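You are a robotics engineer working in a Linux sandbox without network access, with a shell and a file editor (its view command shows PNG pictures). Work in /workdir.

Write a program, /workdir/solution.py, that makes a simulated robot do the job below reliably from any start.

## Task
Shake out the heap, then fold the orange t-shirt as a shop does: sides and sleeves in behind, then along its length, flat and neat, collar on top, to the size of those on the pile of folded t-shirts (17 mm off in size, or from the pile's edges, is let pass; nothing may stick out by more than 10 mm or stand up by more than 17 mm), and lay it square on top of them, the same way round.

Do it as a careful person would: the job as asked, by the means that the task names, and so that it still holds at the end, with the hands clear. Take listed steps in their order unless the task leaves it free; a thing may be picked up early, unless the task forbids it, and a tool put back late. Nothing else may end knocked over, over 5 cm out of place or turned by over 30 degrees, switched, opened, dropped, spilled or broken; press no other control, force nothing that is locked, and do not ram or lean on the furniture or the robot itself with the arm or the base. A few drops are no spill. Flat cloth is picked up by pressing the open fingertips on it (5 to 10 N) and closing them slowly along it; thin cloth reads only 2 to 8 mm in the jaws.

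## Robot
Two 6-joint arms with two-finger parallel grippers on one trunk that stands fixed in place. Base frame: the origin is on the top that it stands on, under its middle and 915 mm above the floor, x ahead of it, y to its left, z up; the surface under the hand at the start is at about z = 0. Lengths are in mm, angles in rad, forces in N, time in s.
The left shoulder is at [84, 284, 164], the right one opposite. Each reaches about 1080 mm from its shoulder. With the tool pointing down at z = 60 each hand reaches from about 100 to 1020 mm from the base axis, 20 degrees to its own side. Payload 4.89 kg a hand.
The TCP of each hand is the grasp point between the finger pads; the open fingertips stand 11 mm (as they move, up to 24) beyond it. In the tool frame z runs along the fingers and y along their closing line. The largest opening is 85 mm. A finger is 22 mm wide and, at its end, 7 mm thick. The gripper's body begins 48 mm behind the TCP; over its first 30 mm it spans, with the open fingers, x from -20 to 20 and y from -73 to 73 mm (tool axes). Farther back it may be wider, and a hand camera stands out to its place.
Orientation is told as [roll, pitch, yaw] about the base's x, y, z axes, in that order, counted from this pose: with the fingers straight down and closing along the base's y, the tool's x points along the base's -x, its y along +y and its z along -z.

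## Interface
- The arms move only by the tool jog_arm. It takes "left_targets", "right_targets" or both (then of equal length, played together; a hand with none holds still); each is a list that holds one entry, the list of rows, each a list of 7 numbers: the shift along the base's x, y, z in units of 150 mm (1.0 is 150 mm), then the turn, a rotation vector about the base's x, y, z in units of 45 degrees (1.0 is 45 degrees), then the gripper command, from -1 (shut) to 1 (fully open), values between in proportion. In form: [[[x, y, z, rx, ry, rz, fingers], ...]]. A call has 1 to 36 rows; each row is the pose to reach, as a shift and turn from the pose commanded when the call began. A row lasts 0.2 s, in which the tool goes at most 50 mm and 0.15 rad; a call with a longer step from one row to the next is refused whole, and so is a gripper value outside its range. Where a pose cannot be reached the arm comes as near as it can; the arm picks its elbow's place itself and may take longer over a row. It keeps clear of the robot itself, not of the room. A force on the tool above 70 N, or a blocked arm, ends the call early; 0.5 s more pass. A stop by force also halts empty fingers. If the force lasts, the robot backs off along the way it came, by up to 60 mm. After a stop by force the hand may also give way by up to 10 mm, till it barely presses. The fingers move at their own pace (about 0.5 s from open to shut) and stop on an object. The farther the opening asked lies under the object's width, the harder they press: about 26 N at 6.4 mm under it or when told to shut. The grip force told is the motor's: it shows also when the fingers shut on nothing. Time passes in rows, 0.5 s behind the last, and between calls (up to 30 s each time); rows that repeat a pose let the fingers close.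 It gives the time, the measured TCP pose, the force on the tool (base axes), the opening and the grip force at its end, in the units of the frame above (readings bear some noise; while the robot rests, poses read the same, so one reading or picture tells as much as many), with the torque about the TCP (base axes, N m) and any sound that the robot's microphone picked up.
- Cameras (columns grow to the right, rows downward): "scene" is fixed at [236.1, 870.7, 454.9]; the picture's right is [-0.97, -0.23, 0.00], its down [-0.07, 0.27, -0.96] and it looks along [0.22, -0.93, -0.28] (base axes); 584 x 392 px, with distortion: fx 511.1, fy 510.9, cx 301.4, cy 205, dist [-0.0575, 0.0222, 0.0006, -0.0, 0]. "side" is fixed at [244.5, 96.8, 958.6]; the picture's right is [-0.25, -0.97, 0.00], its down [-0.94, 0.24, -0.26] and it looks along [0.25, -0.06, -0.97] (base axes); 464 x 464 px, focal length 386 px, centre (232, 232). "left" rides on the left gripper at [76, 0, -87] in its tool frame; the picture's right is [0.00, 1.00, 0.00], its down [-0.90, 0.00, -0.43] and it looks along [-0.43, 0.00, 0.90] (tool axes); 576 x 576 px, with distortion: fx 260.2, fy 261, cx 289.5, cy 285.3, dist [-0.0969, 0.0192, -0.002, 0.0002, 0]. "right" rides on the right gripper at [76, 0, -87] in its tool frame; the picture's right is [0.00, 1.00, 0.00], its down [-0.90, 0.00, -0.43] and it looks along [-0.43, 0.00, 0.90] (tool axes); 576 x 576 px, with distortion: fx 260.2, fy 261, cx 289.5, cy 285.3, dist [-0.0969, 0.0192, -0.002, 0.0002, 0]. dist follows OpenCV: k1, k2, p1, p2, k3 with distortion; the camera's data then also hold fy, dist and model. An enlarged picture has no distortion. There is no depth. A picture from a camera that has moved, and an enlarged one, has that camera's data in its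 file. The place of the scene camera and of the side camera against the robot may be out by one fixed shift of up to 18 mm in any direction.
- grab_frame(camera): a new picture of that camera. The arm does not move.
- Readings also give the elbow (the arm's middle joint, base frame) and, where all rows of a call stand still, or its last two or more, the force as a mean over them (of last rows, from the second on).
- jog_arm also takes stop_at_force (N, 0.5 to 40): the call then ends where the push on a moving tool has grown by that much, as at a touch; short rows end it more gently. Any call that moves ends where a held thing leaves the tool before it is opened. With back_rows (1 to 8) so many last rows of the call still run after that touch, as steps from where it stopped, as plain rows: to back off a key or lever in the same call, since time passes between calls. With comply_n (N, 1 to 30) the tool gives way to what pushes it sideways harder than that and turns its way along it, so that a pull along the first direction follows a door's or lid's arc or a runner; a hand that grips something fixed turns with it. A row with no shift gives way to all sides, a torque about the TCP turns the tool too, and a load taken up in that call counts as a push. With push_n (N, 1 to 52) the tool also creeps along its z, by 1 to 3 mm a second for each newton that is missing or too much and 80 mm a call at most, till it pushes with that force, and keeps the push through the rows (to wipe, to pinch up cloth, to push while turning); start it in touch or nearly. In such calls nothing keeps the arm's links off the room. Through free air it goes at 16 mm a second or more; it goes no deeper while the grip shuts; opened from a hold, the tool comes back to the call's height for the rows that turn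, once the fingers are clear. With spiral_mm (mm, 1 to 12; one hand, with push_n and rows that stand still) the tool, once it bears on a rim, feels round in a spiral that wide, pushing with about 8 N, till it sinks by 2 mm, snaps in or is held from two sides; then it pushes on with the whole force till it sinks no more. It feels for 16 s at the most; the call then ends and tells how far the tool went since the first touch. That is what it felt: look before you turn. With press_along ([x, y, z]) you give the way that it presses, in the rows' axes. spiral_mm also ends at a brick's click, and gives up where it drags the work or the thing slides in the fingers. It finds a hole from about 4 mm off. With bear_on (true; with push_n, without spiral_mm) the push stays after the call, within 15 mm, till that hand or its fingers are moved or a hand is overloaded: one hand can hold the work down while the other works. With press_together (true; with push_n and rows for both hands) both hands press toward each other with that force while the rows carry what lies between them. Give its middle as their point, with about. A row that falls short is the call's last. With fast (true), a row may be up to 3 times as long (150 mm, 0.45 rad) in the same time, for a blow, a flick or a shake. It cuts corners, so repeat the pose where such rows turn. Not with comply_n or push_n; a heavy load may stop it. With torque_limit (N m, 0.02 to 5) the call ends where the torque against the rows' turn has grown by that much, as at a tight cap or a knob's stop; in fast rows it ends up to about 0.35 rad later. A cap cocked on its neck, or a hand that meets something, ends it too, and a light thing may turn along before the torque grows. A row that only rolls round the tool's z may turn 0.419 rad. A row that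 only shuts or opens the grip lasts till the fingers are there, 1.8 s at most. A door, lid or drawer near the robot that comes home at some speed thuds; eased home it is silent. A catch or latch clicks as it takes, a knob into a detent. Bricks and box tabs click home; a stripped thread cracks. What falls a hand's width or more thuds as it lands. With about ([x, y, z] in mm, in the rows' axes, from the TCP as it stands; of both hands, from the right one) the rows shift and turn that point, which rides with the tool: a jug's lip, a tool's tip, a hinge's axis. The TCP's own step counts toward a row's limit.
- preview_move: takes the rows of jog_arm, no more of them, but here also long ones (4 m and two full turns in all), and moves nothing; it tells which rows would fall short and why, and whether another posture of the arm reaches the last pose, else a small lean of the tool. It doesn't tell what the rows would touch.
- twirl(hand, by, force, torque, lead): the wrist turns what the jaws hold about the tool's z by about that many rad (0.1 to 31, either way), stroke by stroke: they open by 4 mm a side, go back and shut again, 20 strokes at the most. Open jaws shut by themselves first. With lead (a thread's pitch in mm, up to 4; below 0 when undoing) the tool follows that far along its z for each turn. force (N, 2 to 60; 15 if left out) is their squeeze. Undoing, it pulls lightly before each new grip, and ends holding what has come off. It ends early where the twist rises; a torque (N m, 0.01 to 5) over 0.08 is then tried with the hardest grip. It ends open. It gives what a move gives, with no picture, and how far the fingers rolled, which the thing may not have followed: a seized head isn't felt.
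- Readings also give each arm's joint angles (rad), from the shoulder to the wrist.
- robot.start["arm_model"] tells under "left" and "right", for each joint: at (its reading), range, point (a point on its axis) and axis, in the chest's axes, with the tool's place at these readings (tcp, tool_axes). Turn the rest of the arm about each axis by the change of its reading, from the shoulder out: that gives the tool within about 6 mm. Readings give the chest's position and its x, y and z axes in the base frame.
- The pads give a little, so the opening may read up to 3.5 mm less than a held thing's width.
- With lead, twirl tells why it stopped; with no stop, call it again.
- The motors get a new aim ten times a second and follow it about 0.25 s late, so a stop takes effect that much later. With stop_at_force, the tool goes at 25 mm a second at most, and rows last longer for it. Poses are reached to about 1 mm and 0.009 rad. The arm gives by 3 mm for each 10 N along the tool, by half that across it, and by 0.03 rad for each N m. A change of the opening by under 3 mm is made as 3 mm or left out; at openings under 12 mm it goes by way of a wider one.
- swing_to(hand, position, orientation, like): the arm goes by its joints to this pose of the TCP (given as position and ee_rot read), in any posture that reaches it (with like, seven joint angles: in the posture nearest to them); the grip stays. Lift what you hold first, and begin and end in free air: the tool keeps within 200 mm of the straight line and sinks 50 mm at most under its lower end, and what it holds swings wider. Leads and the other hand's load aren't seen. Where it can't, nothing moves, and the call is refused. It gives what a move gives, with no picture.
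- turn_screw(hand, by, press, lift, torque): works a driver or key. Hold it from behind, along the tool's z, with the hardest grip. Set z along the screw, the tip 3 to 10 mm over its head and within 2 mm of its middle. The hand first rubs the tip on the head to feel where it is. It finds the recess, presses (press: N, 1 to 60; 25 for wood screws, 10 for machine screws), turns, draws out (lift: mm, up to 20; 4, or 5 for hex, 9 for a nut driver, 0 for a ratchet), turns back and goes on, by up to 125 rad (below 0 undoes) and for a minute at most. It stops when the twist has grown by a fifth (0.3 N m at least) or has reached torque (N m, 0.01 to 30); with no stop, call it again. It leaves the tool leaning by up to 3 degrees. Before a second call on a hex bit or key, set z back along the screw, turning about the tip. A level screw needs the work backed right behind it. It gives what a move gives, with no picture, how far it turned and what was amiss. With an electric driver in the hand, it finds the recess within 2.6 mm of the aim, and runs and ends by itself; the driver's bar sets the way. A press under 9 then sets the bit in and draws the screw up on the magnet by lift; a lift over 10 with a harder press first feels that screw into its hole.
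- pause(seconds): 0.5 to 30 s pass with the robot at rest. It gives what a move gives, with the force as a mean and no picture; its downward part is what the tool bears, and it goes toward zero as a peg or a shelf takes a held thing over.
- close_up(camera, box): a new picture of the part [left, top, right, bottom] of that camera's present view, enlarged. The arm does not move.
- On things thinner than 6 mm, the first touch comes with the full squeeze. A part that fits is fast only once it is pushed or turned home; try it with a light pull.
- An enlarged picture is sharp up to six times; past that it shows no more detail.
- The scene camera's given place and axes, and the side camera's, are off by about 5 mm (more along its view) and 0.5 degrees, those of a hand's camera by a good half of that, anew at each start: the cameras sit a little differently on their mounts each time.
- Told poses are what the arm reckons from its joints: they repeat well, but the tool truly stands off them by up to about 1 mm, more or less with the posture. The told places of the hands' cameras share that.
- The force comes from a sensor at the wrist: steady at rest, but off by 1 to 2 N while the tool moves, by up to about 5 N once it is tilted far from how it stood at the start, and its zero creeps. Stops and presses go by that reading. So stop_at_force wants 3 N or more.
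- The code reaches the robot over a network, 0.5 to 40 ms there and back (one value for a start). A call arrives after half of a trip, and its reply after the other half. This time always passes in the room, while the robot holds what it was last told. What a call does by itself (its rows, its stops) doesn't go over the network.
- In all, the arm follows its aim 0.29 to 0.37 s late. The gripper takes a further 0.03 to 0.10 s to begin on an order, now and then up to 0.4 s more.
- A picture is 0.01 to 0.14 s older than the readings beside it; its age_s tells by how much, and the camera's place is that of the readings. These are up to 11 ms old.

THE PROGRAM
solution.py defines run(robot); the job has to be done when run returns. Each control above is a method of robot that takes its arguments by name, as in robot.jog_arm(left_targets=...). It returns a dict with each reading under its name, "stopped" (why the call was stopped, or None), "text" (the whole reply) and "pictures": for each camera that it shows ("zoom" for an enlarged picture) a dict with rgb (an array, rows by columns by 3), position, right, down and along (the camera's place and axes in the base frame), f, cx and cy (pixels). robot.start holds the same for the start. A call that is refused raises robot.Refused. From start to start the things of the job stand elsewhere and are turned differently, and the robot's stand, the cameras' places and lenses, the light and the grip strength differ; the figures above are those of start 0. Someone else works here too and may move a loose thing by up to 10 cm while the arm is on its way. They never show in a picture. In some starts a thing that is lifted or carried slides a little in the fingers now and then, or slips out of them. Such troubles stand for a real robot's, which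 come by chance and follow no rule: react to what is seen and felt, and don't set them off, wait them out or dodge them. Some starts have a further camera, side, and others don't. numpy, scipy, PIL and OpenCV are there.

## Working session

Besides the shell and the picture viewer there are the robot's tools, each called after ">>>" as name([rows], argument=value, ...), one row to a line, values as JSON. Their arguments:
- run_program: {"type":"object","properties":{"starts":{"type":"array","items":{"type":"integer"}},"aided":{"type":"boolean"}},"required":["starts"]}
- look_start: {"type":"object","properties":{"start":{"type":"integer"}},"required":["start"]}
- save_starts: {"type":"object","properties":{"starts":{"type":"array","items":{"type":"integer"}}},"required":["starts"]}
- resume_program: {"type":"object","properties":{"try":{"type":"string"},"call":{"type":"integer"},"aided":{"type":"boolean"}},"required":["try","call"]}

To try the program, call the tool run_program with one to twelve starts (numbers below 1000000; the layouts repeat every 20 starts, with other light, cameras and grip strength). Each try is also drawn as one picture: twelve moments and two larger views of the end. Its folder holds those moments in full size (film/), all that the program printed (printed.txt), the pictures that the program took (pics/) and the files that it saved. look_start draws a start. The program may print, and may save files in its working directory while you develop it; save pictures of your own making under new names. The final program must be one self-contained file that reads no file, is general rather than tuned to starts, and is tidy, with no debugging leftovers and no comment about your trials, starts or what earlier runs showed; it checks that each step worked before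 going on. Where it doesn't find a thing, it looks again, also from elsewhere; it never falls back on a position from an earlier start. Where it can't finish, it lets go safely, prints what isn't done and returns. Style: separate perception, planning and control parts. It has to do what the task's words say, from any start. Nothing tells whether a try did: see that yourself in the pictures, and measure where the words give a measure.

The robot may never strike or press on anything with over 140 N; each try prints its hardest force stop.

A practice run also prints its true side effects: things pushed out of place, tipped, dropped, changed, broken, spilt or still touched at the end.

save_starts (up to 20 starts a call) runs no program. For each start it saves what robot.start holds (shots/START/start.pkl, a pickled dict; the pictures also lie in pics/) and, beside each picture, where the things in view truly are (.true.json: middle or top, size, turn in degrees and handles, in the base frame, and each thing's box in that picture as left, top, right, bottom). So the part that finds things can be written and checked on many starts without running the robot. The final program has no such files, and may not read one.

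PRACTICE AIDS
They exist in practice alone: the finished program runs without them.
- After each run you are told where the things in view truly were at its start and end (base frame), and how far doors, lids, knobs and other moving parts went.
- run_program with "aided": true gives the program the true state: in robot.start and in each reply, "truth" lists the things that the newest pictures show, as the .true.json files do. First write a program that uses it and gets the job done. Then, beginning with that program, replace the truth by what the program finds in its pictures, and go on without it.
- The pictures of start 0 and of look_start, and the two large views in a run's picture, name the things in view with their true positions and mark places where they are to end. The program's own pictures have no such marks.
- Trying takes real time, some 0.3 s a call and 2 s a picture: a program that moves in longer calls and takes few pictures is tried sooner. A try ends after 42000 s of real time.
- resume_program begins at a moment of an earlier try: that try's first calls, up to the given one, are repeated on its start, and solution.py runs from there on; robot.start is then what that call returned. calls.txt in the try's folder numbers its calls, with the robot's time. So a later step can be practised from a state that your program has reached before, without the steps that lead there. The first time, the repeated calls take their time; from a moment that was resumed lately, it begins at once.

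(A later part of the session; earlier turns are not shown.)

```bash
cd /workdir && cat src/c_arms.py src/e_rig.py src/f_job.py
```

```text
# ---------------------------------------------------------------- planning
# A hand's state is [x, y, z, yaw, lean x, lean y, opening]: the fingers point down, turned by
# yaw about the vertical, then swung towards the horizontal direction lean by its length.

TOOL_DOWN = np.diag([-1.0, 1.0, -1.0])
OPEN = 85.0


def state(xy, z, yaw=0.0, opening=OPEN, lean=(0.0, 0.0)):
    return np.array([xy[0], xy[1], z, yaw, lean[0], lean[1], opening], float)


def changed(s, by=(0, 0, 0), **new):
    """A copy of a hand's state, shifted and with some of its parts replaced."""
    s = s.copy()
    s[:len(by)] += by
    for name, value in new.items():
        s[{"xy": slice(0, 2), "z": 2, "yaw": 3, "lean": slice(4, 6), "opening": 6}[name]] = value
    return s


def attitude(s):
    return Rotation.from_rotvec([s[5], -s[4], 0.0]) * Rotation.from_rotvec([0.0, 0.0, s[3]])


def tip_reach(opening):
    """How far the fingertips stand beyond the tool's point."""
    return float(np.interp(opening, [0, 15, 30, 45, 60, 85], [24.2, 24.2, 23.8, 21.8, 19.0, 10.9]))


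def fingertips(point, yaw, lean=(0.0, 0.0), opening=0.0):
    """The state that puts the middle between the fingertips at a point."""
    s = state(point[:2], point[2], yaw, opening, lean)
    return changed(s, attitude(s).apply([0, 0, tip_reach(opening)]))


def gaps(a, a_radii, b, b_radii):
    """The least gap between two sets of capsules, each given by its two ends and its radius."""
    u, v = (a[:, 1] - a[:, 0])[:, None], (b[:, 1] - b[:, 0])[None]
    w = a[:, None, 0] - b[None, :, 0]
    uu, uv, vv = (u * u).sum(-1) + 1e-6, (u * v).sum(-1), (v * v).sum(-1) + 1e-6
    uw, vw = (u * w).sum(-1), (v * w).sum(-1)
    s = np.clip((uv * vw - vv * uw) / (uu * vv - uv * uv + 1e-6), 0, 1)
    t = np.clip((uv * s + vw) / vv, 0, 1)
    s = np.clip((uv * t - uw) / uu, 0, 1)
    return (np.linalg.norm(w + s[..., None] * u - t[..., None] * v, axis=-1) - a_radii[:, None] - b_radii).min(initial=np.inf)


class Arm:
    """One arm, elbow up, as a chain of capsules."""

    RADII = np.array([62, 60, 50, 58, 42, 42, 42, 42, 26, 22, 16.0])
    POST, POST_RADIUS = np.array([[[0, 0, 0], [0, 0, 900.0]]]), np.array([45.0])
    FAR, LOW = 686.0, 90.0  # the hand does not go both that far ahead and that low: other things stand there

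    def __init__(self, start, hand):
        model = start["arm_model"][hand]
        points = np.array(model["point"]) + start["chest position"]
        across = np.array(model["axis"][1])
        self.side, self.base = SIDE[hand], points[0]
        self.upper, self.fore = (np.linalg.norm(np.cross(points[j] - points[i], across)) for i, j in ((1, 3), (3, 4)))
        self.offsets = (points[[1, 4, 5]] - self.base) @ across
        self.things = np.zeros((0, 3))
        self.link = abs((points[6] - points[5]) @ model["axis"][5])
        self.tool = (np.array(model["tcp"]) + start["chest position"] - points[5]) @ model["tool_axes"][2]

    def shape(self, s):
        """The capsules for a hand's state, and the room left to the arm's own limits."""
        p = s[:3]
        x, y, z = (attitude(s).as_matrix() @ TOOL_DOWN).T
        wrist = p - self.tool * z
        radius = np.linalg.norm((wrist - self.base)[:2])
        azimuth = heading(wrist - self.base) - np.arcsin(np.clip(self.offsets[2] / radius, -1, 1))
        out = np.array([np.cos(azimuth), np.sin(azimuth), 0.0])
        across = np.array([-out[1], out[0], 0.0])
        ahead = unit(np.cross(z, across))
        knee = wrist - self.link * ahead
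        r, h = (knee - self.base) @ out, knee[2] - self.base[2]
        span = np.hypot(r, h)
        bend = np.arccos(np.clip((span ** 2 - self.upper ** 2 - self.fore ** 2) / (2 * self.upper * self.fore), -1, 1))
        slope = np.arctan2(r, h) - np.arctan2(self.fore * np.sin(bend), self.upper + self.fore * np.cos(bend))
        elbow = self.base + self.upper * (np.sin(slope) * out + [0, 0, np.cos(slope)])
        root = knee + across * (self.offsets[1] - self.offsets[2])
        offset = self.offsets[0] * across
        parts = np.array([
            (self.base * [1, 1, 0], self.base), (self.base, self.base + offset), (self.base + offset, elbow + offset),
            (elbow + offset, elbow), (elbow, root), (root + 15 * self.side * across, knee),
            (knee - 15 * ahead, wrist), (wrist - 15 * z, p - 85 * z),
            (p - 55 * z + 48 * y, p - 55 * z - 48 * y), (p - 95 * z + 30 * x, p - 95 * z + 76 * x),
            (p + s[6] / 2 * y, p - s[6] / 2 * y)])
        roll = np.arctan2(-x @ np.cross(ahead, z), -x @ ahead)
        roll = s[3] - azimuth + wrap(roll - s[3] + azimuth)
        room = min(self.upper + self.fore - span + 5, span - 145, radius - abs(self.offsets[2]),
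                   200 * (3.05 - abs(roll)), 200 * (slope + 1.6), 100 * (0.95 - abs(z @ across)),
                   gaps(parts[5:], self.RADII[5:], parts[:3], self.RADII[:3]),
                   gaps(parts[2:], self.RADII[2:], self.POST, self.POST_RADIUS) + 10,
                   (parts[4:10, :, 2].min(1) - self.RADII[4:10]).min() + 10,
                   (np.maximum(self.FAR - parts[7:, :, 0], parts[7:, :, 2] - self.LOW) - self.RADII[7:, None]).min(),
                   gaps(parts[6:], self.RADII[6:], np.stack([self.things] * 2, 1), 0.0) + 8)
        return parts, room


def route(start, legs, step):
    """Both hands' rows through the legs. A leg gives states by hand, and may set its "step" or "rows"."""
    rows = {hand: [start[hand]] for hand in HANDS}
    for leg in legs:
        moves = {hand: leg.get(hand, rows[hand][-1]) - rows[hand][-1] for hand in HANDS}
        pace, twist = leg.get("step", step), 0.42 if step > 50 else 0.14
        need = max(max(np.linalg.norm(m[:3]) / pace, (abs(m[3]) + np.linalg.norm(m[4:6])) / twist) for m in moves.values())
        count = max(int(np.ceil(need - 1e-6)), leg.get("rows", 1))
        for hand in HANDS:
            first = rows[hand][-1]
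            rows[hand] += [changed(first + moves[hand] * k / count, opening=(first + moves[hand])[6]) for k in range(1, count + 1)]
    return {hand: np.array(rows[hand][1:]) for hand in HANDS}


class Body:
    """Both arms, for telling how much room a path leaves them."""

    SAFE, AMPLE = 12.0, 24.0

    def __init__(self, start):
        self.arms = {hand: Arm(start, hand) for hand in HANDS}

    def avoid(self, points):
        for arm in self.arms.values():
            arm.things = points

    def strain(self, room):
        return max(self.AMPLE + 4 - room, 0) ** 2 / 100

    def rooms(self, path, lag=1):
        """The room in each row, also if one arm runs so many rows behind the other."""
        shapes = {hand: [self.arms[hand].shape(s) for s in path[hand]] for hand in HANDS}
        rooms, count = [room for hand in HANDS for _, room in shapes[hand]], len(path["left"])
        for i in range(count):
            for j in range(max(i - lag, 0), min(i + lag + 1, count)):
                rooms.append(gaps(shapes["left"][i][0], Arm.RADII, shapes["right"][j][0], Arm.RADII) + (-5 if i == j else 10))
        return np.array(rooms)

    def room(self, plan):
        legs = plan.legs()
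        start = {hand: legs[0].get(hand, parked(hand)) for hand in HANDS}
        return self.rooms(route(start, legs, 90.0), 0).min()

    def safe(self, groups):
        """The safe plans, group by group: those with ample room in their order, then the others by their room."""
        for plans in groups:
            tight = []
            for plan in plans:
                room = self.room(plan)
                if room > self.AMPLE:
                    yield plan
                elif room > self.SAFE:
                    tight.append((room, plan))
            yield from (plan for _, plan in sorted(tight, key=lambda entry: -entry[0]))


# ---------------------------------------------------------------- control

class Rig:
    """Moves both hands along checked paths and keeps track of what they were told."""

    def __init__(self, robot):
        self.robot, self.reply, self.body = robot, robot.start, Body(robot.start)
        self.at = {hand: state((0, 0), 0, opening=min(OPEN, robot.start[hand + "_width"])) for hand in HANDS}
        self.adopt_measured()

    def adopt_measured(self):
        for hand in HANDS:
            turned = Rotation.from_euler("xyz", self.reply[hand + "_ee_rot"])
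            fingers = turned.apply([0, 0, -1.0])
            s = changed(self.at[hand], lean=unit(fingers[:2]) * np.arccos(np.clip(-fingers[2], -1, 1)))
            s[:3] = self.reply[hand + "_position"]
            s[3] += (attitude(s).inv() * turned).as_rotvec()[2]
            self.at[hand] = s

    def width(self, hand):
        return self.reply[hand + "_width"]

    def force(self, hand):
        return np.array(self.reply[hand + "_ft_force"])

    def picture(self, hand):
        return self.robot.grab_frame(camera=hand)["pictures"][hand]

    def clear(self, path):
        return self.body.rooms(path).min() >= min(Body.SAFE - 4, self.body.rooms(route(self.at, [{}], 1.0)).min() - 1)

    def reaches(self, legs):
        """Whether the robot itself finds nothing against the legs, once it is at the first one."""
        now, rows = dict(self.at), {hand: [] for hand in HANDS}
        for leg in legs:
            now.update(leg)
            for hand in HANDS:
                rows[hand].append(self.row(hand, now[hand]))
        try:
            text = self.robot.preview_move(**{hand + "_targets": [rows[hand]] for hand in HANDS})["text"]
        except self.robot.Refused:
            return True
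        return all(short.strip() == "1" for short in re.findall(r"fall short: row ([\d, ]+)", text))

    def play(self, path, **options):
        """Runs a path. Gives why it ended early, or None."""
        moving = [hand for hand in HANDS if not np.allclose(path[hand], self.at[hand])] or HANDS
        done, count = 0, len(path["left"])
        while done < count:
            end = min(done + 36, count)
            while max(abs(path[hand][done:end, 3] - self.at[hand][3]).max() for hand in moving) > 2.6:
                end -= 1
            targets = {hand + "_targets": [[self.row(hand, s) for s in path[hand][done:end]]] for hand in moving}
            self.reply = self.robot.jog_arm(**targets, **options)
            self.at = {hand: path[hand][end - 1].copy() for hand in HANDS}
            trouble = self.reply["stopped"] or ("out of reach" if "out of reach" in self.reply["text"] else None)
            if trouble:
                self.reply = self.robot.pause(seconds=0.5)
                self.adopt_measured()
                return trouble
            done = end
        return None

    def row(self, hand, s):
        turned = (attitude(s) * attitude(self.at[hand]).inv()).as_rotvec()
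        return [*((s[:3] - self.at[hand][:3]) / 150).tolist(), *(turned / (np.pi / 4)).tolist(),
                float(np.clip(s[6] / OPEN * 2 - 1, -1, 1))]

    def move(self, *legs, step=45.0, **options):
        """Runs the legs if they are clear; steps of over 50 mm make a fast move."""
        path = route(self.at, legs, step)
        if not self.clear(path):
            raise Setback("the arms have no room for a move")
        trouble = self.play(path, **options, **({"fast": True} if step > 50 else {}))
        if trouble and "stop_at_force" not in options:
            raise Setback(trouble)
        return trouble

    def travel(self, goals, step=110.0):
        """Takes free hands to their goals: together, in turn, or by way of their own sides."""
        raised = {hand: changed(self.at[hand], z=max(self.at[hand][2], 110)) for hand in goals}
        above = {hand: changed(goals[hand], z=max(goals[hand][2], 110)) for hand in goals}
        aside = {hand: state((380, SIDE[hand] * 330), 380, opening=goals[hand][6]) for hand in goals}
        in_turn = [[{hand: above[hand]} for hand in order if hand in goals] for order in (HANDS, HANDS[::-1])]
        for middle in ([above], *in_turn, [aside, above], *([aside, *legs] for legs in in_turn)):
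            legs, now = [], dict(self.at)
            for leg in (raised, *middle, goals):
                if not all(np.allclose(s, now[hand]) for hand, s in leg.items()):
                    legs.append(leg)
                    now.update(leg)
            if not legs:
                return
            if self.clear(route(self.at, legs, step)):
                self.move(*legs, step=step)
                return
        raise Setback("the arms have no way to a place")


COUNTER, BESIDE = Grid((60, 644), (-400, 400)), Grid((60, 560), (280, 800))


class Job:
    """The steps of the task, each one checked before the next."""

    def __init__(self, robot):
        self.rig = Rig(robot)
        self.body = self.rig.body

    def look(self, z=3.0):
        self.rig.travel({hand: viewpoint(hand) for hand in HANDS})
        return Outline([self.rig.picture(hand) for hand in HANDS], COUNTER, z)

    def pile_views(self):
        pictures = []
        for place in ((400, 420), (380, 620)):
            self.rig.travel({"left": state(place, 380), "right": viewpoint("right")})
            pictures.append(self.rig.picture("left"))
        return pictures

    def find_pile(self):
        pictures = self.pile_views()
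        pile = find_pile(pictures, BESIDE)
        if pile is None:
            raise Setback("the pile was not found")
        self.body.avoid(things_round(pile, pictures, BESIDE))
        return pile

    def feel_top(self, pile):
        """The pile's height, felt with a fingertip."""
        above = fingertips(np.r_[pile.at(65, 55), pile.top + 30], 0.0, opening=15.0)
        self.rig.travel({"left": above})
        touched = self.rig.move({"left": changed(above, (0, 0, -45))}, step=5.0, stop_at_force=3.0)
        top = self.rig.at["left"][2] - tip_reach(15) + 1 if touched else pile.top + 10
        self.rig.move({"left": above})
        return top

    def choose(self, groups):
        return next((plan for plan in self.body.safe(groups) if self.rig.reaches(plan.legs())), None)

    def plan(self, groups):
        plan = self.choose(groups)
        if plan is None:
            raise Setback("the arms cannot reach the shirt")
        return plan

    def pinch(self, grips, others=()):
        self.rig.travel({**dict(others), **{hand: grip.hover() for hand, grip in grips.items()}})
        self.rig.move({hand: grip.pose(1.0, 12) for hand, grip in grips.items()},
                      {"rows": 2, **{hand: grip.pose(1.0) for hand, grip in grips.items()}},
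                      *({hand: grip.pose(share) for hand, grip in grips.items()} for share in (0.75, 0.5, 0.25, 0, 0)))
        self.check_hold(grips)

    def check_hold(self, hands):
        if any(self.rig.width(hand) < 0.6 for hand in hands):
            raise Setback("the fingers do not hold the cloth")

    def run_stage(self, plan, legs, step):
        self.rig.move(*legs, step=step)
        self.check_hold(plan.grips)

    def finish(self, plan):
        for stage in plan.stages():
            self.run_stage(plan, *stage)
        self.rig.move(*plan.release())

    def perform(self, plan):
        self.pinch(plan.grips)
        self.finish(plan)

    def stroke(self, plan):
        if plan is not None:
            above, *legs = plan.legs()
            self.rig.travel(above)
            self.rig.move(*legs, step=22.0)

    def let_go(self):
        """Lowers whatever is held on the counter and opens the fingers."""
        holding = [hand for hand in HANDS if self.rig.at[hand][6] < 5 and self.rig.width(hand) > 0.6]
        if holding and max(self.rig.at[hand][2] for hand in holding) > 90:
            spots = {hand: state(MIDDLE + [-30, SIDE[hand] * 130 * (len(holding) - 1)], 60, opening=0) for hand in holding}
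            self.rig.travel({**{hand: parked(hand) for hand in HANDS}, **spots}, 80.0)
        self.rig.move({"rows": 3, **{hand: changed(s, (0, 0, 10), opening=50) for hand, s in self.rig.at.items()}})

    def shake_out(self, outline):
        """Dangles the shirt by one tip after another till it lies long, then spreads it between two."""
        hand = "right" if outline.sharpest()[0][1] < 150 else "left"
        tips = outline.sharpest()[:40:4]
        for enough in (420, 380, 380, 300):
            plan = self.plan(map(Dangle, with_yaws({hand: tip_grip(outline, tip)})) for tip in tips)
            self.pinch(plan.grips, {OTHER[hand]: parked(OTHER[hand])})
            self.run_stage(plan, *next(plan.stages()))
            held, hand = hand, OTHER[hand]
            self.rig.travel({hand: viewpoint(hand)})
            outline = Outline([self.rig.picture(hand)], COUNTER)
            reach = np.linalg.norm(outline.edge - plan.end[:2], axis=1)
            tips = outline.edge[np.argsort(-reach)[:24:4]]
            if reach.max() > enough:
                relay = self.plan(first_relays({hand: tip_grip(outline, tips[0])}, {held: Grip(plan.end[:2], SIDE[held] * LEFT, 0.0)}))
                self.pinch({hand: relay.grips[hand]})
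                return self.finish(relay)
            self.rig.move(*plan.release())
        raise Setback("the shirt does not come apart")

    def spread(self):
        """Brings the shirt to lie flat, face down, with its collar towards the robot."""
        misses = 0
        for _ in range(8):
            outline = self.look()
            lay, plan = read_lay(outline) if outline.area > 45000 else None, None
            if lay is not None and lay.matched > 550:
                off = abs(outline.depth(lay.flat(EDGE)))
                if not outline.shows_front and lay.up @ AHEAD < -0.96 and np.linalg.norm(lay.flat((0, -LENGTH / 2)) - MIDDLE) < 35:
                    if off[BODY_EDGE].max() < 16 + 6 * misses:
                        return outline, lay
                    misses += 1
                plan = self.choose(flattening_relays(outline, lay))
            try:
                if plan is None:
                    self.shake_out(outline)
                else:
                    self.perform(plan)
            except Setback:
                self.let_go()
        raise Setback("the shirt does not lie flat")

    def smooth_sleeves(self, outline, lay):
        for hand in HANDS:
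            self.stroke(self.choose(sleeve_strokes(lay, hand)))
        outline = self.look()
        return outline, snug(outline, lay)

    def fold_sides(self, outline, lay, width):
        half_width = width / 2
        for side in (1, -1):
            self.perform(self.plan(side_folds(outline, lay, side, half_width)))
            outline = self.look(6.0)
            lay = snug(outline, lay)
            reached = [side * lay.own(outline.rim(lay.flat((0, v)), side * lay.across))[0] for v in np.arange(-415, -50, 35)]
            half_width = width - np.median(reached)
        return outline, box_round(outline.points, lay.up)

    def fold_length(self, outline, strip, length):
        self.perform(self.plan(length_folds(outline, strip, length)))
        outline = self.look(10.0)
        return outline, box_round(outline.points, strip.up)

    def smooth_top(self, pile):
        self.rig.travel({"right": parked("right")})
        for side in (1, -1):
            self.stroke(self.choose(shoulder_strokes(pile, side)))

    def place(self, outline, packet, pile):
        self.perform(self.plan(carries(outline, packet, pile, self.body)))
        self.smooth_top(pile)
        outline = Outline(self.pile_views(), BESIDE, pile.top + 10)
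        return outline, box_round(outline.points, pile.up)

    def do(self):
        pile = self.find_pile()
        top = self.feel_top(pile)
        outline, strip = self.fold_sides(*self.smooth_sleeves(*self.spread()), pile.width)
        outline, packet = self.fold_length(outline, strip, pile.length)
        pile = self.find_pile()
        pile.top = top
        self.place(outline, packet, pile)


def run(robot):
    job = Job(robot)
    try:
        job.do()
    except Setback as setback:
        print("Not done:", setback)
        job.let_go()
```

```bash
cd /workdir && cat src/d_plan.py
```

```text
MIDDLE = np.array([365.0, 45.0])  # of the free counter between the arms
AHEAD, LEFT = np.eye(2)


def parked(hand):
    return state((380, SIDE[hand] * 430), 430)


def viewpoint(hand):
    return state(MIDDLE + [20, SIDE[hand] * 190], 470)


class Grip:
    """A hold on the cloth's edge: one finger bears on the cloth, the other sweeps the edge up against it."""

    PRESS = 2.0

    def __init__(self, edge, out, bite=20.0, gap=12.0, slants=(0.06, 0.06), thickness=1.0, floor=0.0):
        self.anchor, self.out, self.bite, self.opening = edge - bite * out, out, bite, bite + gap
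        self.slants, self.thickness, self.floor, self.yaw = slants, thickness, floor, 0.0
        self.lean = -out * slants[1]

    def pose(self, share, lift=0.0):
        """The hand's state with that share of the opening left."""
        opening, slant = share * self.opening, np.interp(share, (0.5, 1), self.slants[::-1])
        press = self.PRESS * np.interp(share, (0, 0.25), (0, 1))
        z = self.floor + max((opening + 3) * np.sin(slant), self.thickness) - press
        across = np.r_[self.out * np.cos(slant), -np.sin(slant)]
        return fingertips(np.r_[self.anchor, z + lift] + across * max(opening, 2) / 2, self.yaw, -self.out * slant, opening)

    def hover(self):
        return self.pose(1.0, 45.0)


def with_yaws(grips, spin=0.0):
    """The grips, by hand, with each choice of yaws that lets the fingers close across the edge."""
    def choices(hand):
        easy = -SIDE[hand] * 0.7 - spin / 2
        first = easy + wrap(2 * (heading(normal(grips[hand].out)) - easy)) / 2
        return first, first - np.pi * np.sign(first - easy + 1e-9)

    for yaws in itertools.product(*map(choices, grips)):
        chosen = {hand: copy.copy(grip) for hand, grip in grips.items()}
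        for grip, yaw in zip(chosen.values(), yaws):
            grip.yaw = yaw
        yield chosen


def let_fall(ends, opening, wipe=0.0):
    """Legs that open the outer fingers, so that the held edge falls, and wipe it flat. ends: hand -> point, way, yaw, lean."""
    def leg(onward, lift):
        return {hand: fingertips(point + np.r_[way * (opening / 2 - 2 + onward), lift], yaw, lean, opening)
                for hand, (point, way, yaw, lean) in ends.items()}

    return [{**leg(0, 1), "rows": 3}, *[{**leg(wipe, 1), "step": 14}] * (wipe > 0), {**leg(wipe, 12), "rows": 2}, leg(wipe, 45)]


class Plan:
    """Grips to make, stages of legs to run while holding, each with its step, and legs that let go."""

    def legs(self):
        start = [{hand: grip.pose(1.0, lift) for hand, grip in self.grips.items()} for lift in (45, 0)]
        legs = start + [leg for stage, _ in self.stages() for leg in stage] + self.release()
        return [{hand: leg[hand] for hand in HANDS if hand in leg} for leg in legs]


class Stroke:
    """A hand strokes the cloth from one point to another, while the other hand may pin it down."""

    def __init__(self, hand, points, yaw, opening, leans=((0, 0), (0, 0)), pin=None):
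        first, last = ({hand: fingertips(point, yaw, lean, opening)} for point, lean in zip(points, leans))
        if pin is not None:
            first[OTHER[hand]] = last[OTHER[hand]] = fingertips(pin, -yaw, opening=opening)
        self.keys = [(first, 40), (first, 8), (first, 0), (last, 0), (last, 40)]

    def legs(self):
        return [{hand: changed(s, (0, 0, lift)) for hand, s in states.items()} for states, lift in self.keys]


class Dangle(Plan):
    """One hand shakes the shirt out in the air and trails it on the counter towards its own side."""

    def __init__(self, grips):
        self.grips, (self.hand,) = grips, grips
        self.end = state((330, SIDE[self.hand] * 300), 60, opening=0)

    def stages(self):
        hand, side = self.hand, SIDE[self.hand]
        lifted = changed(self.grips[hand].pose(0), (0, 0, 150))
        top = state((330, -side * 170), 620, -side * 1.05, 0, turn(-side * 0.96)[:, 0] * 0.78)
        yield [{hand: lifted, "step": 75}, {hand: top, "step": 110}, *({hand: changed(top, (0, 0, dz))} for dz in (60, -70, 60, -70, 60, -40)),
               {hand: changed(top, (0, -side * 50, -80)), "rows": 2}, {hand: self.end, "step": 80}], 140.0

    def release(self):
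        return [{self.hand: changed(self.end, opening=50), "rows": 2}, {self.hand: changed(self.end, (0, 0, 60), opening=50)}]


def reaching(hand, point, yaw):
    """The state for fingertips at a point; high up on the other arm's side, the hand leans to reach it."""
    lean = np.interp(-SIDE[hand] * point[1], (80, 280), (0, 0.45)) * np.interp(point[2], (100, 400), (0, 1))
    return fingertips(point, yaw, lean * np.array([0.4, -SIDE[hand]]))


class Relay(Plan):
    """Both hands lift the shirt, shake it taut between them and trail it flat on the counter.

    A short stroke the other way first turns drooping sleeves and corners to the side that ends on top.
    """

    STROKE, REST = 220.0, 8.0

    def __init__(self, grips, spin, drag, end, hang, span, slide=25.0, stroke=True):
        self.grips, self.spin, self.drag, self.end, self.hang, self.span = grips, spin, drag, end, hang, span
        self.between = grips["left"].anchor - grips["right"].anchor
        self.start = grips["right"].anchor + self.between / 2
        self.touch = np.clip(end - drag * (hang + slide), (150, -300), (600, 270))
        self.stroke = self.STROKE * stroke

    def hands(self, middle, z, share=1.0):
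        span = np.linalg.norm(self.between) * (1 - share) + self.span * share
        half = turn(self.spin * share) @ unit(self.between) * span / 2
        return {hand: reaching(hand, np.r_[middle + SIDE[hand] * half, z], grip.yaw + self.spin * share) for hand, grip in self.grips.items()}

    def stages(self):
        over, top = self.touch + self.drag * 200, self.hang + 75
        yield [self.hands(self.start, 70, 0.0), *(self.hands(self.start + (over - self.start) * k, 70 + (top - 70) * k, k)
                                                  for k in np.linspace(0, 1, 6)[1:])], 110.0
        legs = [self.hands(over, top + dz) for dz in (40, -45, 40, -45, 40, 0)]
        if self.stroke:
            legs += [{**self.hands(over, self.hang + 20), "rows": 3}, {**self.hands(self.touch, self.hang - self.stroke), "step": 70}]
        yield legs + [{**self.hands(self.touch, self.hang + 20), "rows": 5}, {"rows": 2},
                      {**self.hands(self.end - self.drag * 20, 28), "step": 70}, {**self.hands(self.end, self.REST), "rows": 2}], 110.0

    def release(self):
        ends = {}
        for hand, s in self.hands(self.end, 0).items():
            grip = self.grips[hand]
            way = turn(self.spin) @ grip.out
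            ends[hand] = np.r_[s[:2], self.REST], way * (-1 if way @ self.drag < -0.7 else 1), s[3], (0, 0)
        return let_fall(ends, 32.0)


def askew(between):
    """How far the line from the right hand to the left one is turned from the robot's own."""
    return wrap(heading(between) - np.pi / 2)


def tip_grip(outline, point):
    return Grip(*outline.tip(point), bite=30.0, gap=16.0)


def first_relays(grips, held):
    """Relays by two far tips of the shirt; held is the grip, by hand, that is already made."""
    both = {**grips, **held}
    between = both["left"].anchor - both["right"].anchor
    for x in (-120, -105, -90, -70, -50):
        yield [Relay({**both, **chosen}, -askew(between), -AHEAD, MIDDLE + [x, -35], 320.0, np.linalg.norm(between) + 20, stroke=False)
               for chosen in with_yaws(grips, -askew(between))]


def hem_edges(outline, lay):
    """The places to hold the hem, next to its corners; None if a corner does not lie bare."""
    edges = []
    for side in (1, -1):
        site = (HEM_CORNER - [15, 0]) * [side, 1]
        beside = outline.rim(lay.flat((side * 100, 35 - LENGTH)), side * lay.across)
        edges.append(outline.rim(beside - 15 * side * lay.across, -lay.up))
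        if lay.layered(site + [-10 * side, 10], 20) and lay.layered(site, 26) or np.linalg.norm(edges[-1] - lay.flat(site)) > 28:
            return None
    return edges


def shoulder_edges(outline, lay, sites, bare):
    """The places on the outline to hold sites on the shoulders; None if they do not lie there, or not bare if asked."""
    edges = [outline.rim(lay.flat(site) - 25 * lay.up, lay.up) for site in sites]
    for site, edge in zip(sites, edges):
        stretch = lay.flat(EDGE[np.linalg.norm(EDGE - site, axis=1) < 30])
        if np.linalg.norm(edge - lay.flat(site)) > 14 or bare and (lay.layered(site, 26) or np.mean(abs(outline.depth(stretch))) > 8):
            return None
    return edges


def relays(lay, sites, edges, layouts):
    """Relays by two sites on the hem or on the shoulders. A layout is the collar's heading, the middle and whether to turn over."""
    if edges is None:
        return
    sign = 1 if sites[0][1] > -LENGTH / 2 else -1
    from_middle = sign * (np.mean(sites, 0)[1] + LENGTH / 2) - 20
    span = min(np.linalg.norm(sites[0] - sites[1]) + 2, np.linalg.norm(edges[0] - edges[1]) + 20)
    for angle, middle, over in layouts:
        spin, drag = wrap(angle - heading(lay.up) + np.pi * over), sign * turn(angle)[:, 0]
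        for slide, order in itertools.product((25.0,) if sign < 0 else (90.0, 40.0), (edges, edges[::-1])):
            first = askew(order[0] - order[1])
            if max(abs(first), abs(first + spin)) < 2.2:
                yield [Relay(grips, spin, drag, middle + drag * from_middle, LENGTH / 2 + from_middle, span, slide)
                       for grips in with_yaws({hand: Grip(edge, sign * lay.up) for hand, edge in zip(HANDS, order)}, spin)]


def flattening_relays(outline, lay):
    """Relays that bring the shirt nearer to lying flat and face down with its collar towards the robot, best first."""
    def crosswise(easier):
        layouts = [(angle, MIDDLE + [0, y], over) for angle, y in ((1.47, 15), (-1.75, -30)) for over in (False, True)]
        return sorted(layouts, key=lambda layout: abs(wrap(layout[0] - heading(lay.up) + np.pi * layout[2])) - 0.5 * easier * layout[0])

    hem = [(HEM_CORNER - [15, 0]) * [side, 1] for side in (1, -1)]
    yield from relays(lay, hem, hem_edges(outline, lay), [(np.pi, MIDDLE, outline.shows_front)] + crosswise(-1))
    for bare, places in itertools.product((True, False), ((125, -125), (125, -90), (90, -125), (90, -90), (125, -70), (70, -125))):
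        sites = [np.array([u, np.interp(abs(u), *HALF_PATTERN[[6, 5, 4]].T)]) for u in places]
        yield from relays(lay, sites, shoulder_edges(outline, lay, sites, bare), crosswise(1))


def sleeve_strokes(lay, hand):
    """Strokes from the shirt's middle out over the sleeve on a hand's side."""
    side = np.sign(lay.across @ LEFT) * SIDE[hand]
    points = [np.r_[lay.flat((side * u, v)), 0.3] for u, v in ((65, -108), (255, -148))]
    yield [Stroke(hand, points, -SIDE[hand] * np.pi / 2, 40.0, pin=np.r_[lay.flat((-side * 70, -110)), -1.0])]


class Fold(Plan):
    """Both hands turn a part of the shirt over a line and lay it on the rest."""

    def __init__(self, grips, out, level, rest, rise, wipe):
        self.grips, self.out, self.level, self.rest, self.rise, self.wipe = grips, out, level, rest, rise, wipe

    def point(self, grip, angle):
        radius = grip.anchor @ self.out - self.level
        return np.r_[grip.anchor - self.out * radius * (1 - np.cos(angle)), self.rise * radius * np.sin(angle) + self.rest * angle / np.pi]

    def hands(self, angle):
        return {hand: fingertips(self.point(grip, angle), grip.yaw, grip.lean * np.cos(angle)) for hand, grip in self.grips.items()}

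    def stages(self):
        yield [self.hands(angle) for angle in np.linspace(0, np.pi, 11)[1:]], 45.0

    def release(self):
        ends = {hand: (self.point(grip, np.pi), -self.out, grip.yaw, -grip.lean) for hand, grip in self.grips.items()}
        return let_fall(ends, 32.0, self.wipe)


SIDE_LOSS, LENGTH_LOSS = 5.0, 5.0  # a fold's outer edge ends this far short of where the cloth is mirrored
SIDE_REST, LENGTH_REST = 10.0, 14.0
SIDE_WIPE, LENGTH_WIPE = 0.0, 28.0


def side_folds(outline, lay, side, half_width):
    """Folds of one side and its sleeve, held at the hem's corner and at the cuff."""
    out = side * lay.across
    edges = [outline.rim(lay.flat((side * 110, v)), out) for v in (HEM_CORNER[1] + 15, SLEEVE_TIP[1] - 12)]
    yield [Fold(grips, out, lay.shift @ out + half_width + SIDE_LOSS, SIDE_REST, 0.8, SIDE_WIPE) for order in (edges, edges[::-1])
           for grips in with_yaws({hand: Grip(edge, out) for hand, edge in zip(HANDS, order)})]


def end_grips(outline, block, out, inset=21.0, splay=0.0, **kind):
    """Grips near the two corners at one end of a folded shirt, turned outwards by splay."""
    grips = {}
    for hand in HANDS:
        aside = block.left * np.sign(block.left @ LEFT) * SIDE[hand]
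        inner = outline.rim(block.middle + out * (block.length / 2 - 55), aside) - aside * inset
        grips[hand] = Grip(outline.rim(inner, out), out * np.cos(splay) + aside * np.sin(splay), **kind)
    return grips


def length_folds(outline, strip, length):
    """Folds of the hem's half on the collar's half."""
    level = -strip.at(strip.length / 2 - length) @ strip.up
    grips = end_grips(outline, strip, -strip.up, bite=24.0, gap=14.0, slants=(0.12, 0.12), thickness=3.0)
    yield [Fold(chosen, -strip.up, level + LENGTH_LOSS, LENGTH_REST, 0.7, LENGTH_WIPE) for chosen in with_yaws(grips)]


class Carry(Plan):
    """Both hands lift the folded shirt by its open end and trail it on the pile, which turns it face up.

    Its phase is -3 where it first hangs, -2 beside the pile, -1 over it, 0 at the first touch and 1 when it lies.
    """

    PHASES = np.r_[-3:-0.9:0.5, -0.6, -0.3, 0:1.01:0.125]
    BITE, INSET, SPLAY, TOUCH, BULGE, ROLL, REST, SAG = 35.0, 21.0, 0.0, 0.0, 0.6, 5.0, 11.0, 16.0

    def __init__(self, grips, packet, pile, body):
        self.grips, self.packet, self.pile = grips, packet, pile
        self.spin = wrap(heading(pile.up) - heading(-packet.up))
        self.hang = np.mean([(grip.anchor - packet.middle) @ packet.up for grip in grips.values()]) + packet.length / 2
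        self.aside = {hand: (grip.anchor - packet.middle) @ -packet.left for hand, grip in grips.items()}
        self.places = np.array([packet.at(-packet.length / 2), pile.middle + [30, -170], pile.at(5), pile.at(self.TOUCH - packet.length / 2)])
        leans = [self.fit_leans(body, 1.0, np.zeros((2, 2)), 7)]
        for phase in self.PHASES[-2::-1]:
            leans.insert(0, self.fit_leans(body, phase, leans[0], 3))
        self.path = [{hand: self.hand(hand, phase, lean) for hand, lean in zip(HANDS, pair)} for phase, pair in zip(self.PHASES, leans)]

    def turned(self, phase):
        return self.spin * np.interp(phase, (-3, -1), (0, 1))

    def point(self, phase, aside):
        """A point on the line between the hands, as if they did not lean."""
        place = [np.interp(phase, (-3, -2, -1, 0), part) for part in self.places.T] + turn(self.turned(phase)) @ -self.packet.left * aside
        if phase <= 0:
            return np.r_[place, self.pile.top + self.hang + np.interp(phase, (-0.3, 0), (22, 0))]
        shares = np.array([phase, 1 - phase])
        onward, up = (1 - self.BULGE) * shares + self.BULGE * np.sin(shares * np.pi / 2)
        return np.r_[place + self.pile.up * onward * (self.hang + self.ROLL), self.pile.top + self.REST + up * (self.hang - self.REST)]

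    def hand(self, hand, phase, lean):
        point = self.point(phase, self.aside[hand])
        point[:2] -= self.pile.up * self.SAG * np.sin(lean[0]) * np.interp(phase, (0, 1), (1, 0))
        yaw = self.grips[hand].yaw + self.turned(phase) + SIDE[hand] * self.SPLAY * np.interp(phase, (0.4, 1), (1, 2))
        return fingertips(point, yaw, turn(heading(self.pile.up)) @ lean)

    def fit_leans(self, body, phase, near, spread):
        """Small leans, near the given ones, that keep the arms clear of each other, of things and of the hanging shirt."""
        easy = np.interp(phase, (-2, 0, 1), (0, -0.75, 0))
        edges = np.array([(self.point(phase, aside), self.point(min(phase, 0), aside) - [0, 0, self.hang])
                          for aside in (self.packet.width / 2, -self.packet.width / 2)])
        options = {hand: [] for hand in HANDS}
        for (hand, start), step in itertools.product(zip(HANDS, near), itertools.product(range(-spread, spread + 1), repeat=2)):
            lean = start + 0.1 * np.array(step)
            poses = [self.hand(hand, phase, lean)]
            if phase == 1:
                poses += [leg[hand] for leg in self.opening({hand: poses[0]})[::2]]
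            shapes, rooms = zip(*map(body.arms[hand].shape, poses))
            brush = min(gaps(shapes[0][:3], Arm.RADII[:3], edges, 15.0), 0)
            cost = (lean - (easy, 0)) ** 2 @ (1, 2) + 0.005 * np.dot(step, step) + body.strain(min(rooms)) + brush ** 2 / 300
            options[hand].append((cost, lean, shapes))
        best, least = None, np.inf
        for left, right in sorted(itertools.product(*options.values()), key=lambda pair: pair[0][0] + pair[1][0])[:1500]:
            if left[0] + right[0] > least:
                break
            cost = left[0] + right[0] + body.strain(min(gaps(a, Arm.RADII, b, Arm.RADII) for a, b in zip(left[2], right[2])) - 5)
            if cost < least:
                best, least = (left[1], right[1]), cost
        return best

    def rising(self, share):
        angle = share * np.pi / 2
        shift = np.r_[-self.packet.up * self.hang * (1 - np.cos(angle)), 6 + self.hang * np.sin(angle) * (0.75 + 0.25 * share)]
        return {hand: fingertips(np.r_[grip.anchor, 0] + shift, grip.yaw + SIDE[hand] * self.SPLAY * share, grip.lean * (1 - share))
                for hand, grip in self.grips.items()}

    def opening(self, states):
        return let_fall({hand: (self.point(1, self.aside[hand]), turn(SIDE[hand] * self.SPLAY) @ self.pile.up, s[3], s[4:6])
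                         for hand, s in states.items()}, 26.0)

    def stages(self):
        yield [*map(self.rising, np.linspace(0, 1, 6)[1:]), self.path[0]], 40.0
        yield self.path[1:5] + [{**leg, "step": 20} for leg in self.path[5:7]], 40.0
        yield [{**self.path[7], "step": 15}] + self.path[8:], 30.0

    def release(self):
        return self.opening(self.path[-1])


def carries(outline, packet, pile, body):
    grips = end_grips(outline, packet, packet.up, Carry.INSET, Carry.SPLAY, bite=Carry.BITE, gap=14.0, slants=(0.14, 0.22), thickness=7.0)
    yield (Carry(chosen, packet, pile, body) for chosen in with_yaws(grips))


SMOOTH = 14.0


def shoulder_strokes(pile, side):
    """Strokes along one side of the laid shirt, towards its collar."""
    for start in (-10, 15, 40):
        points = [np.r_[pile.at(along, side * (pile.width / 2 - 24)), pile.top + SMOOTH] for along in (start, pile.length / 2 + 4)]
        yield [Stroke("left", points, heading(pile.up), 10.0, (pile.up * first, pile.up * last)) for first in (0.0, -0.3) for last in (0.2, 0.4)]
```

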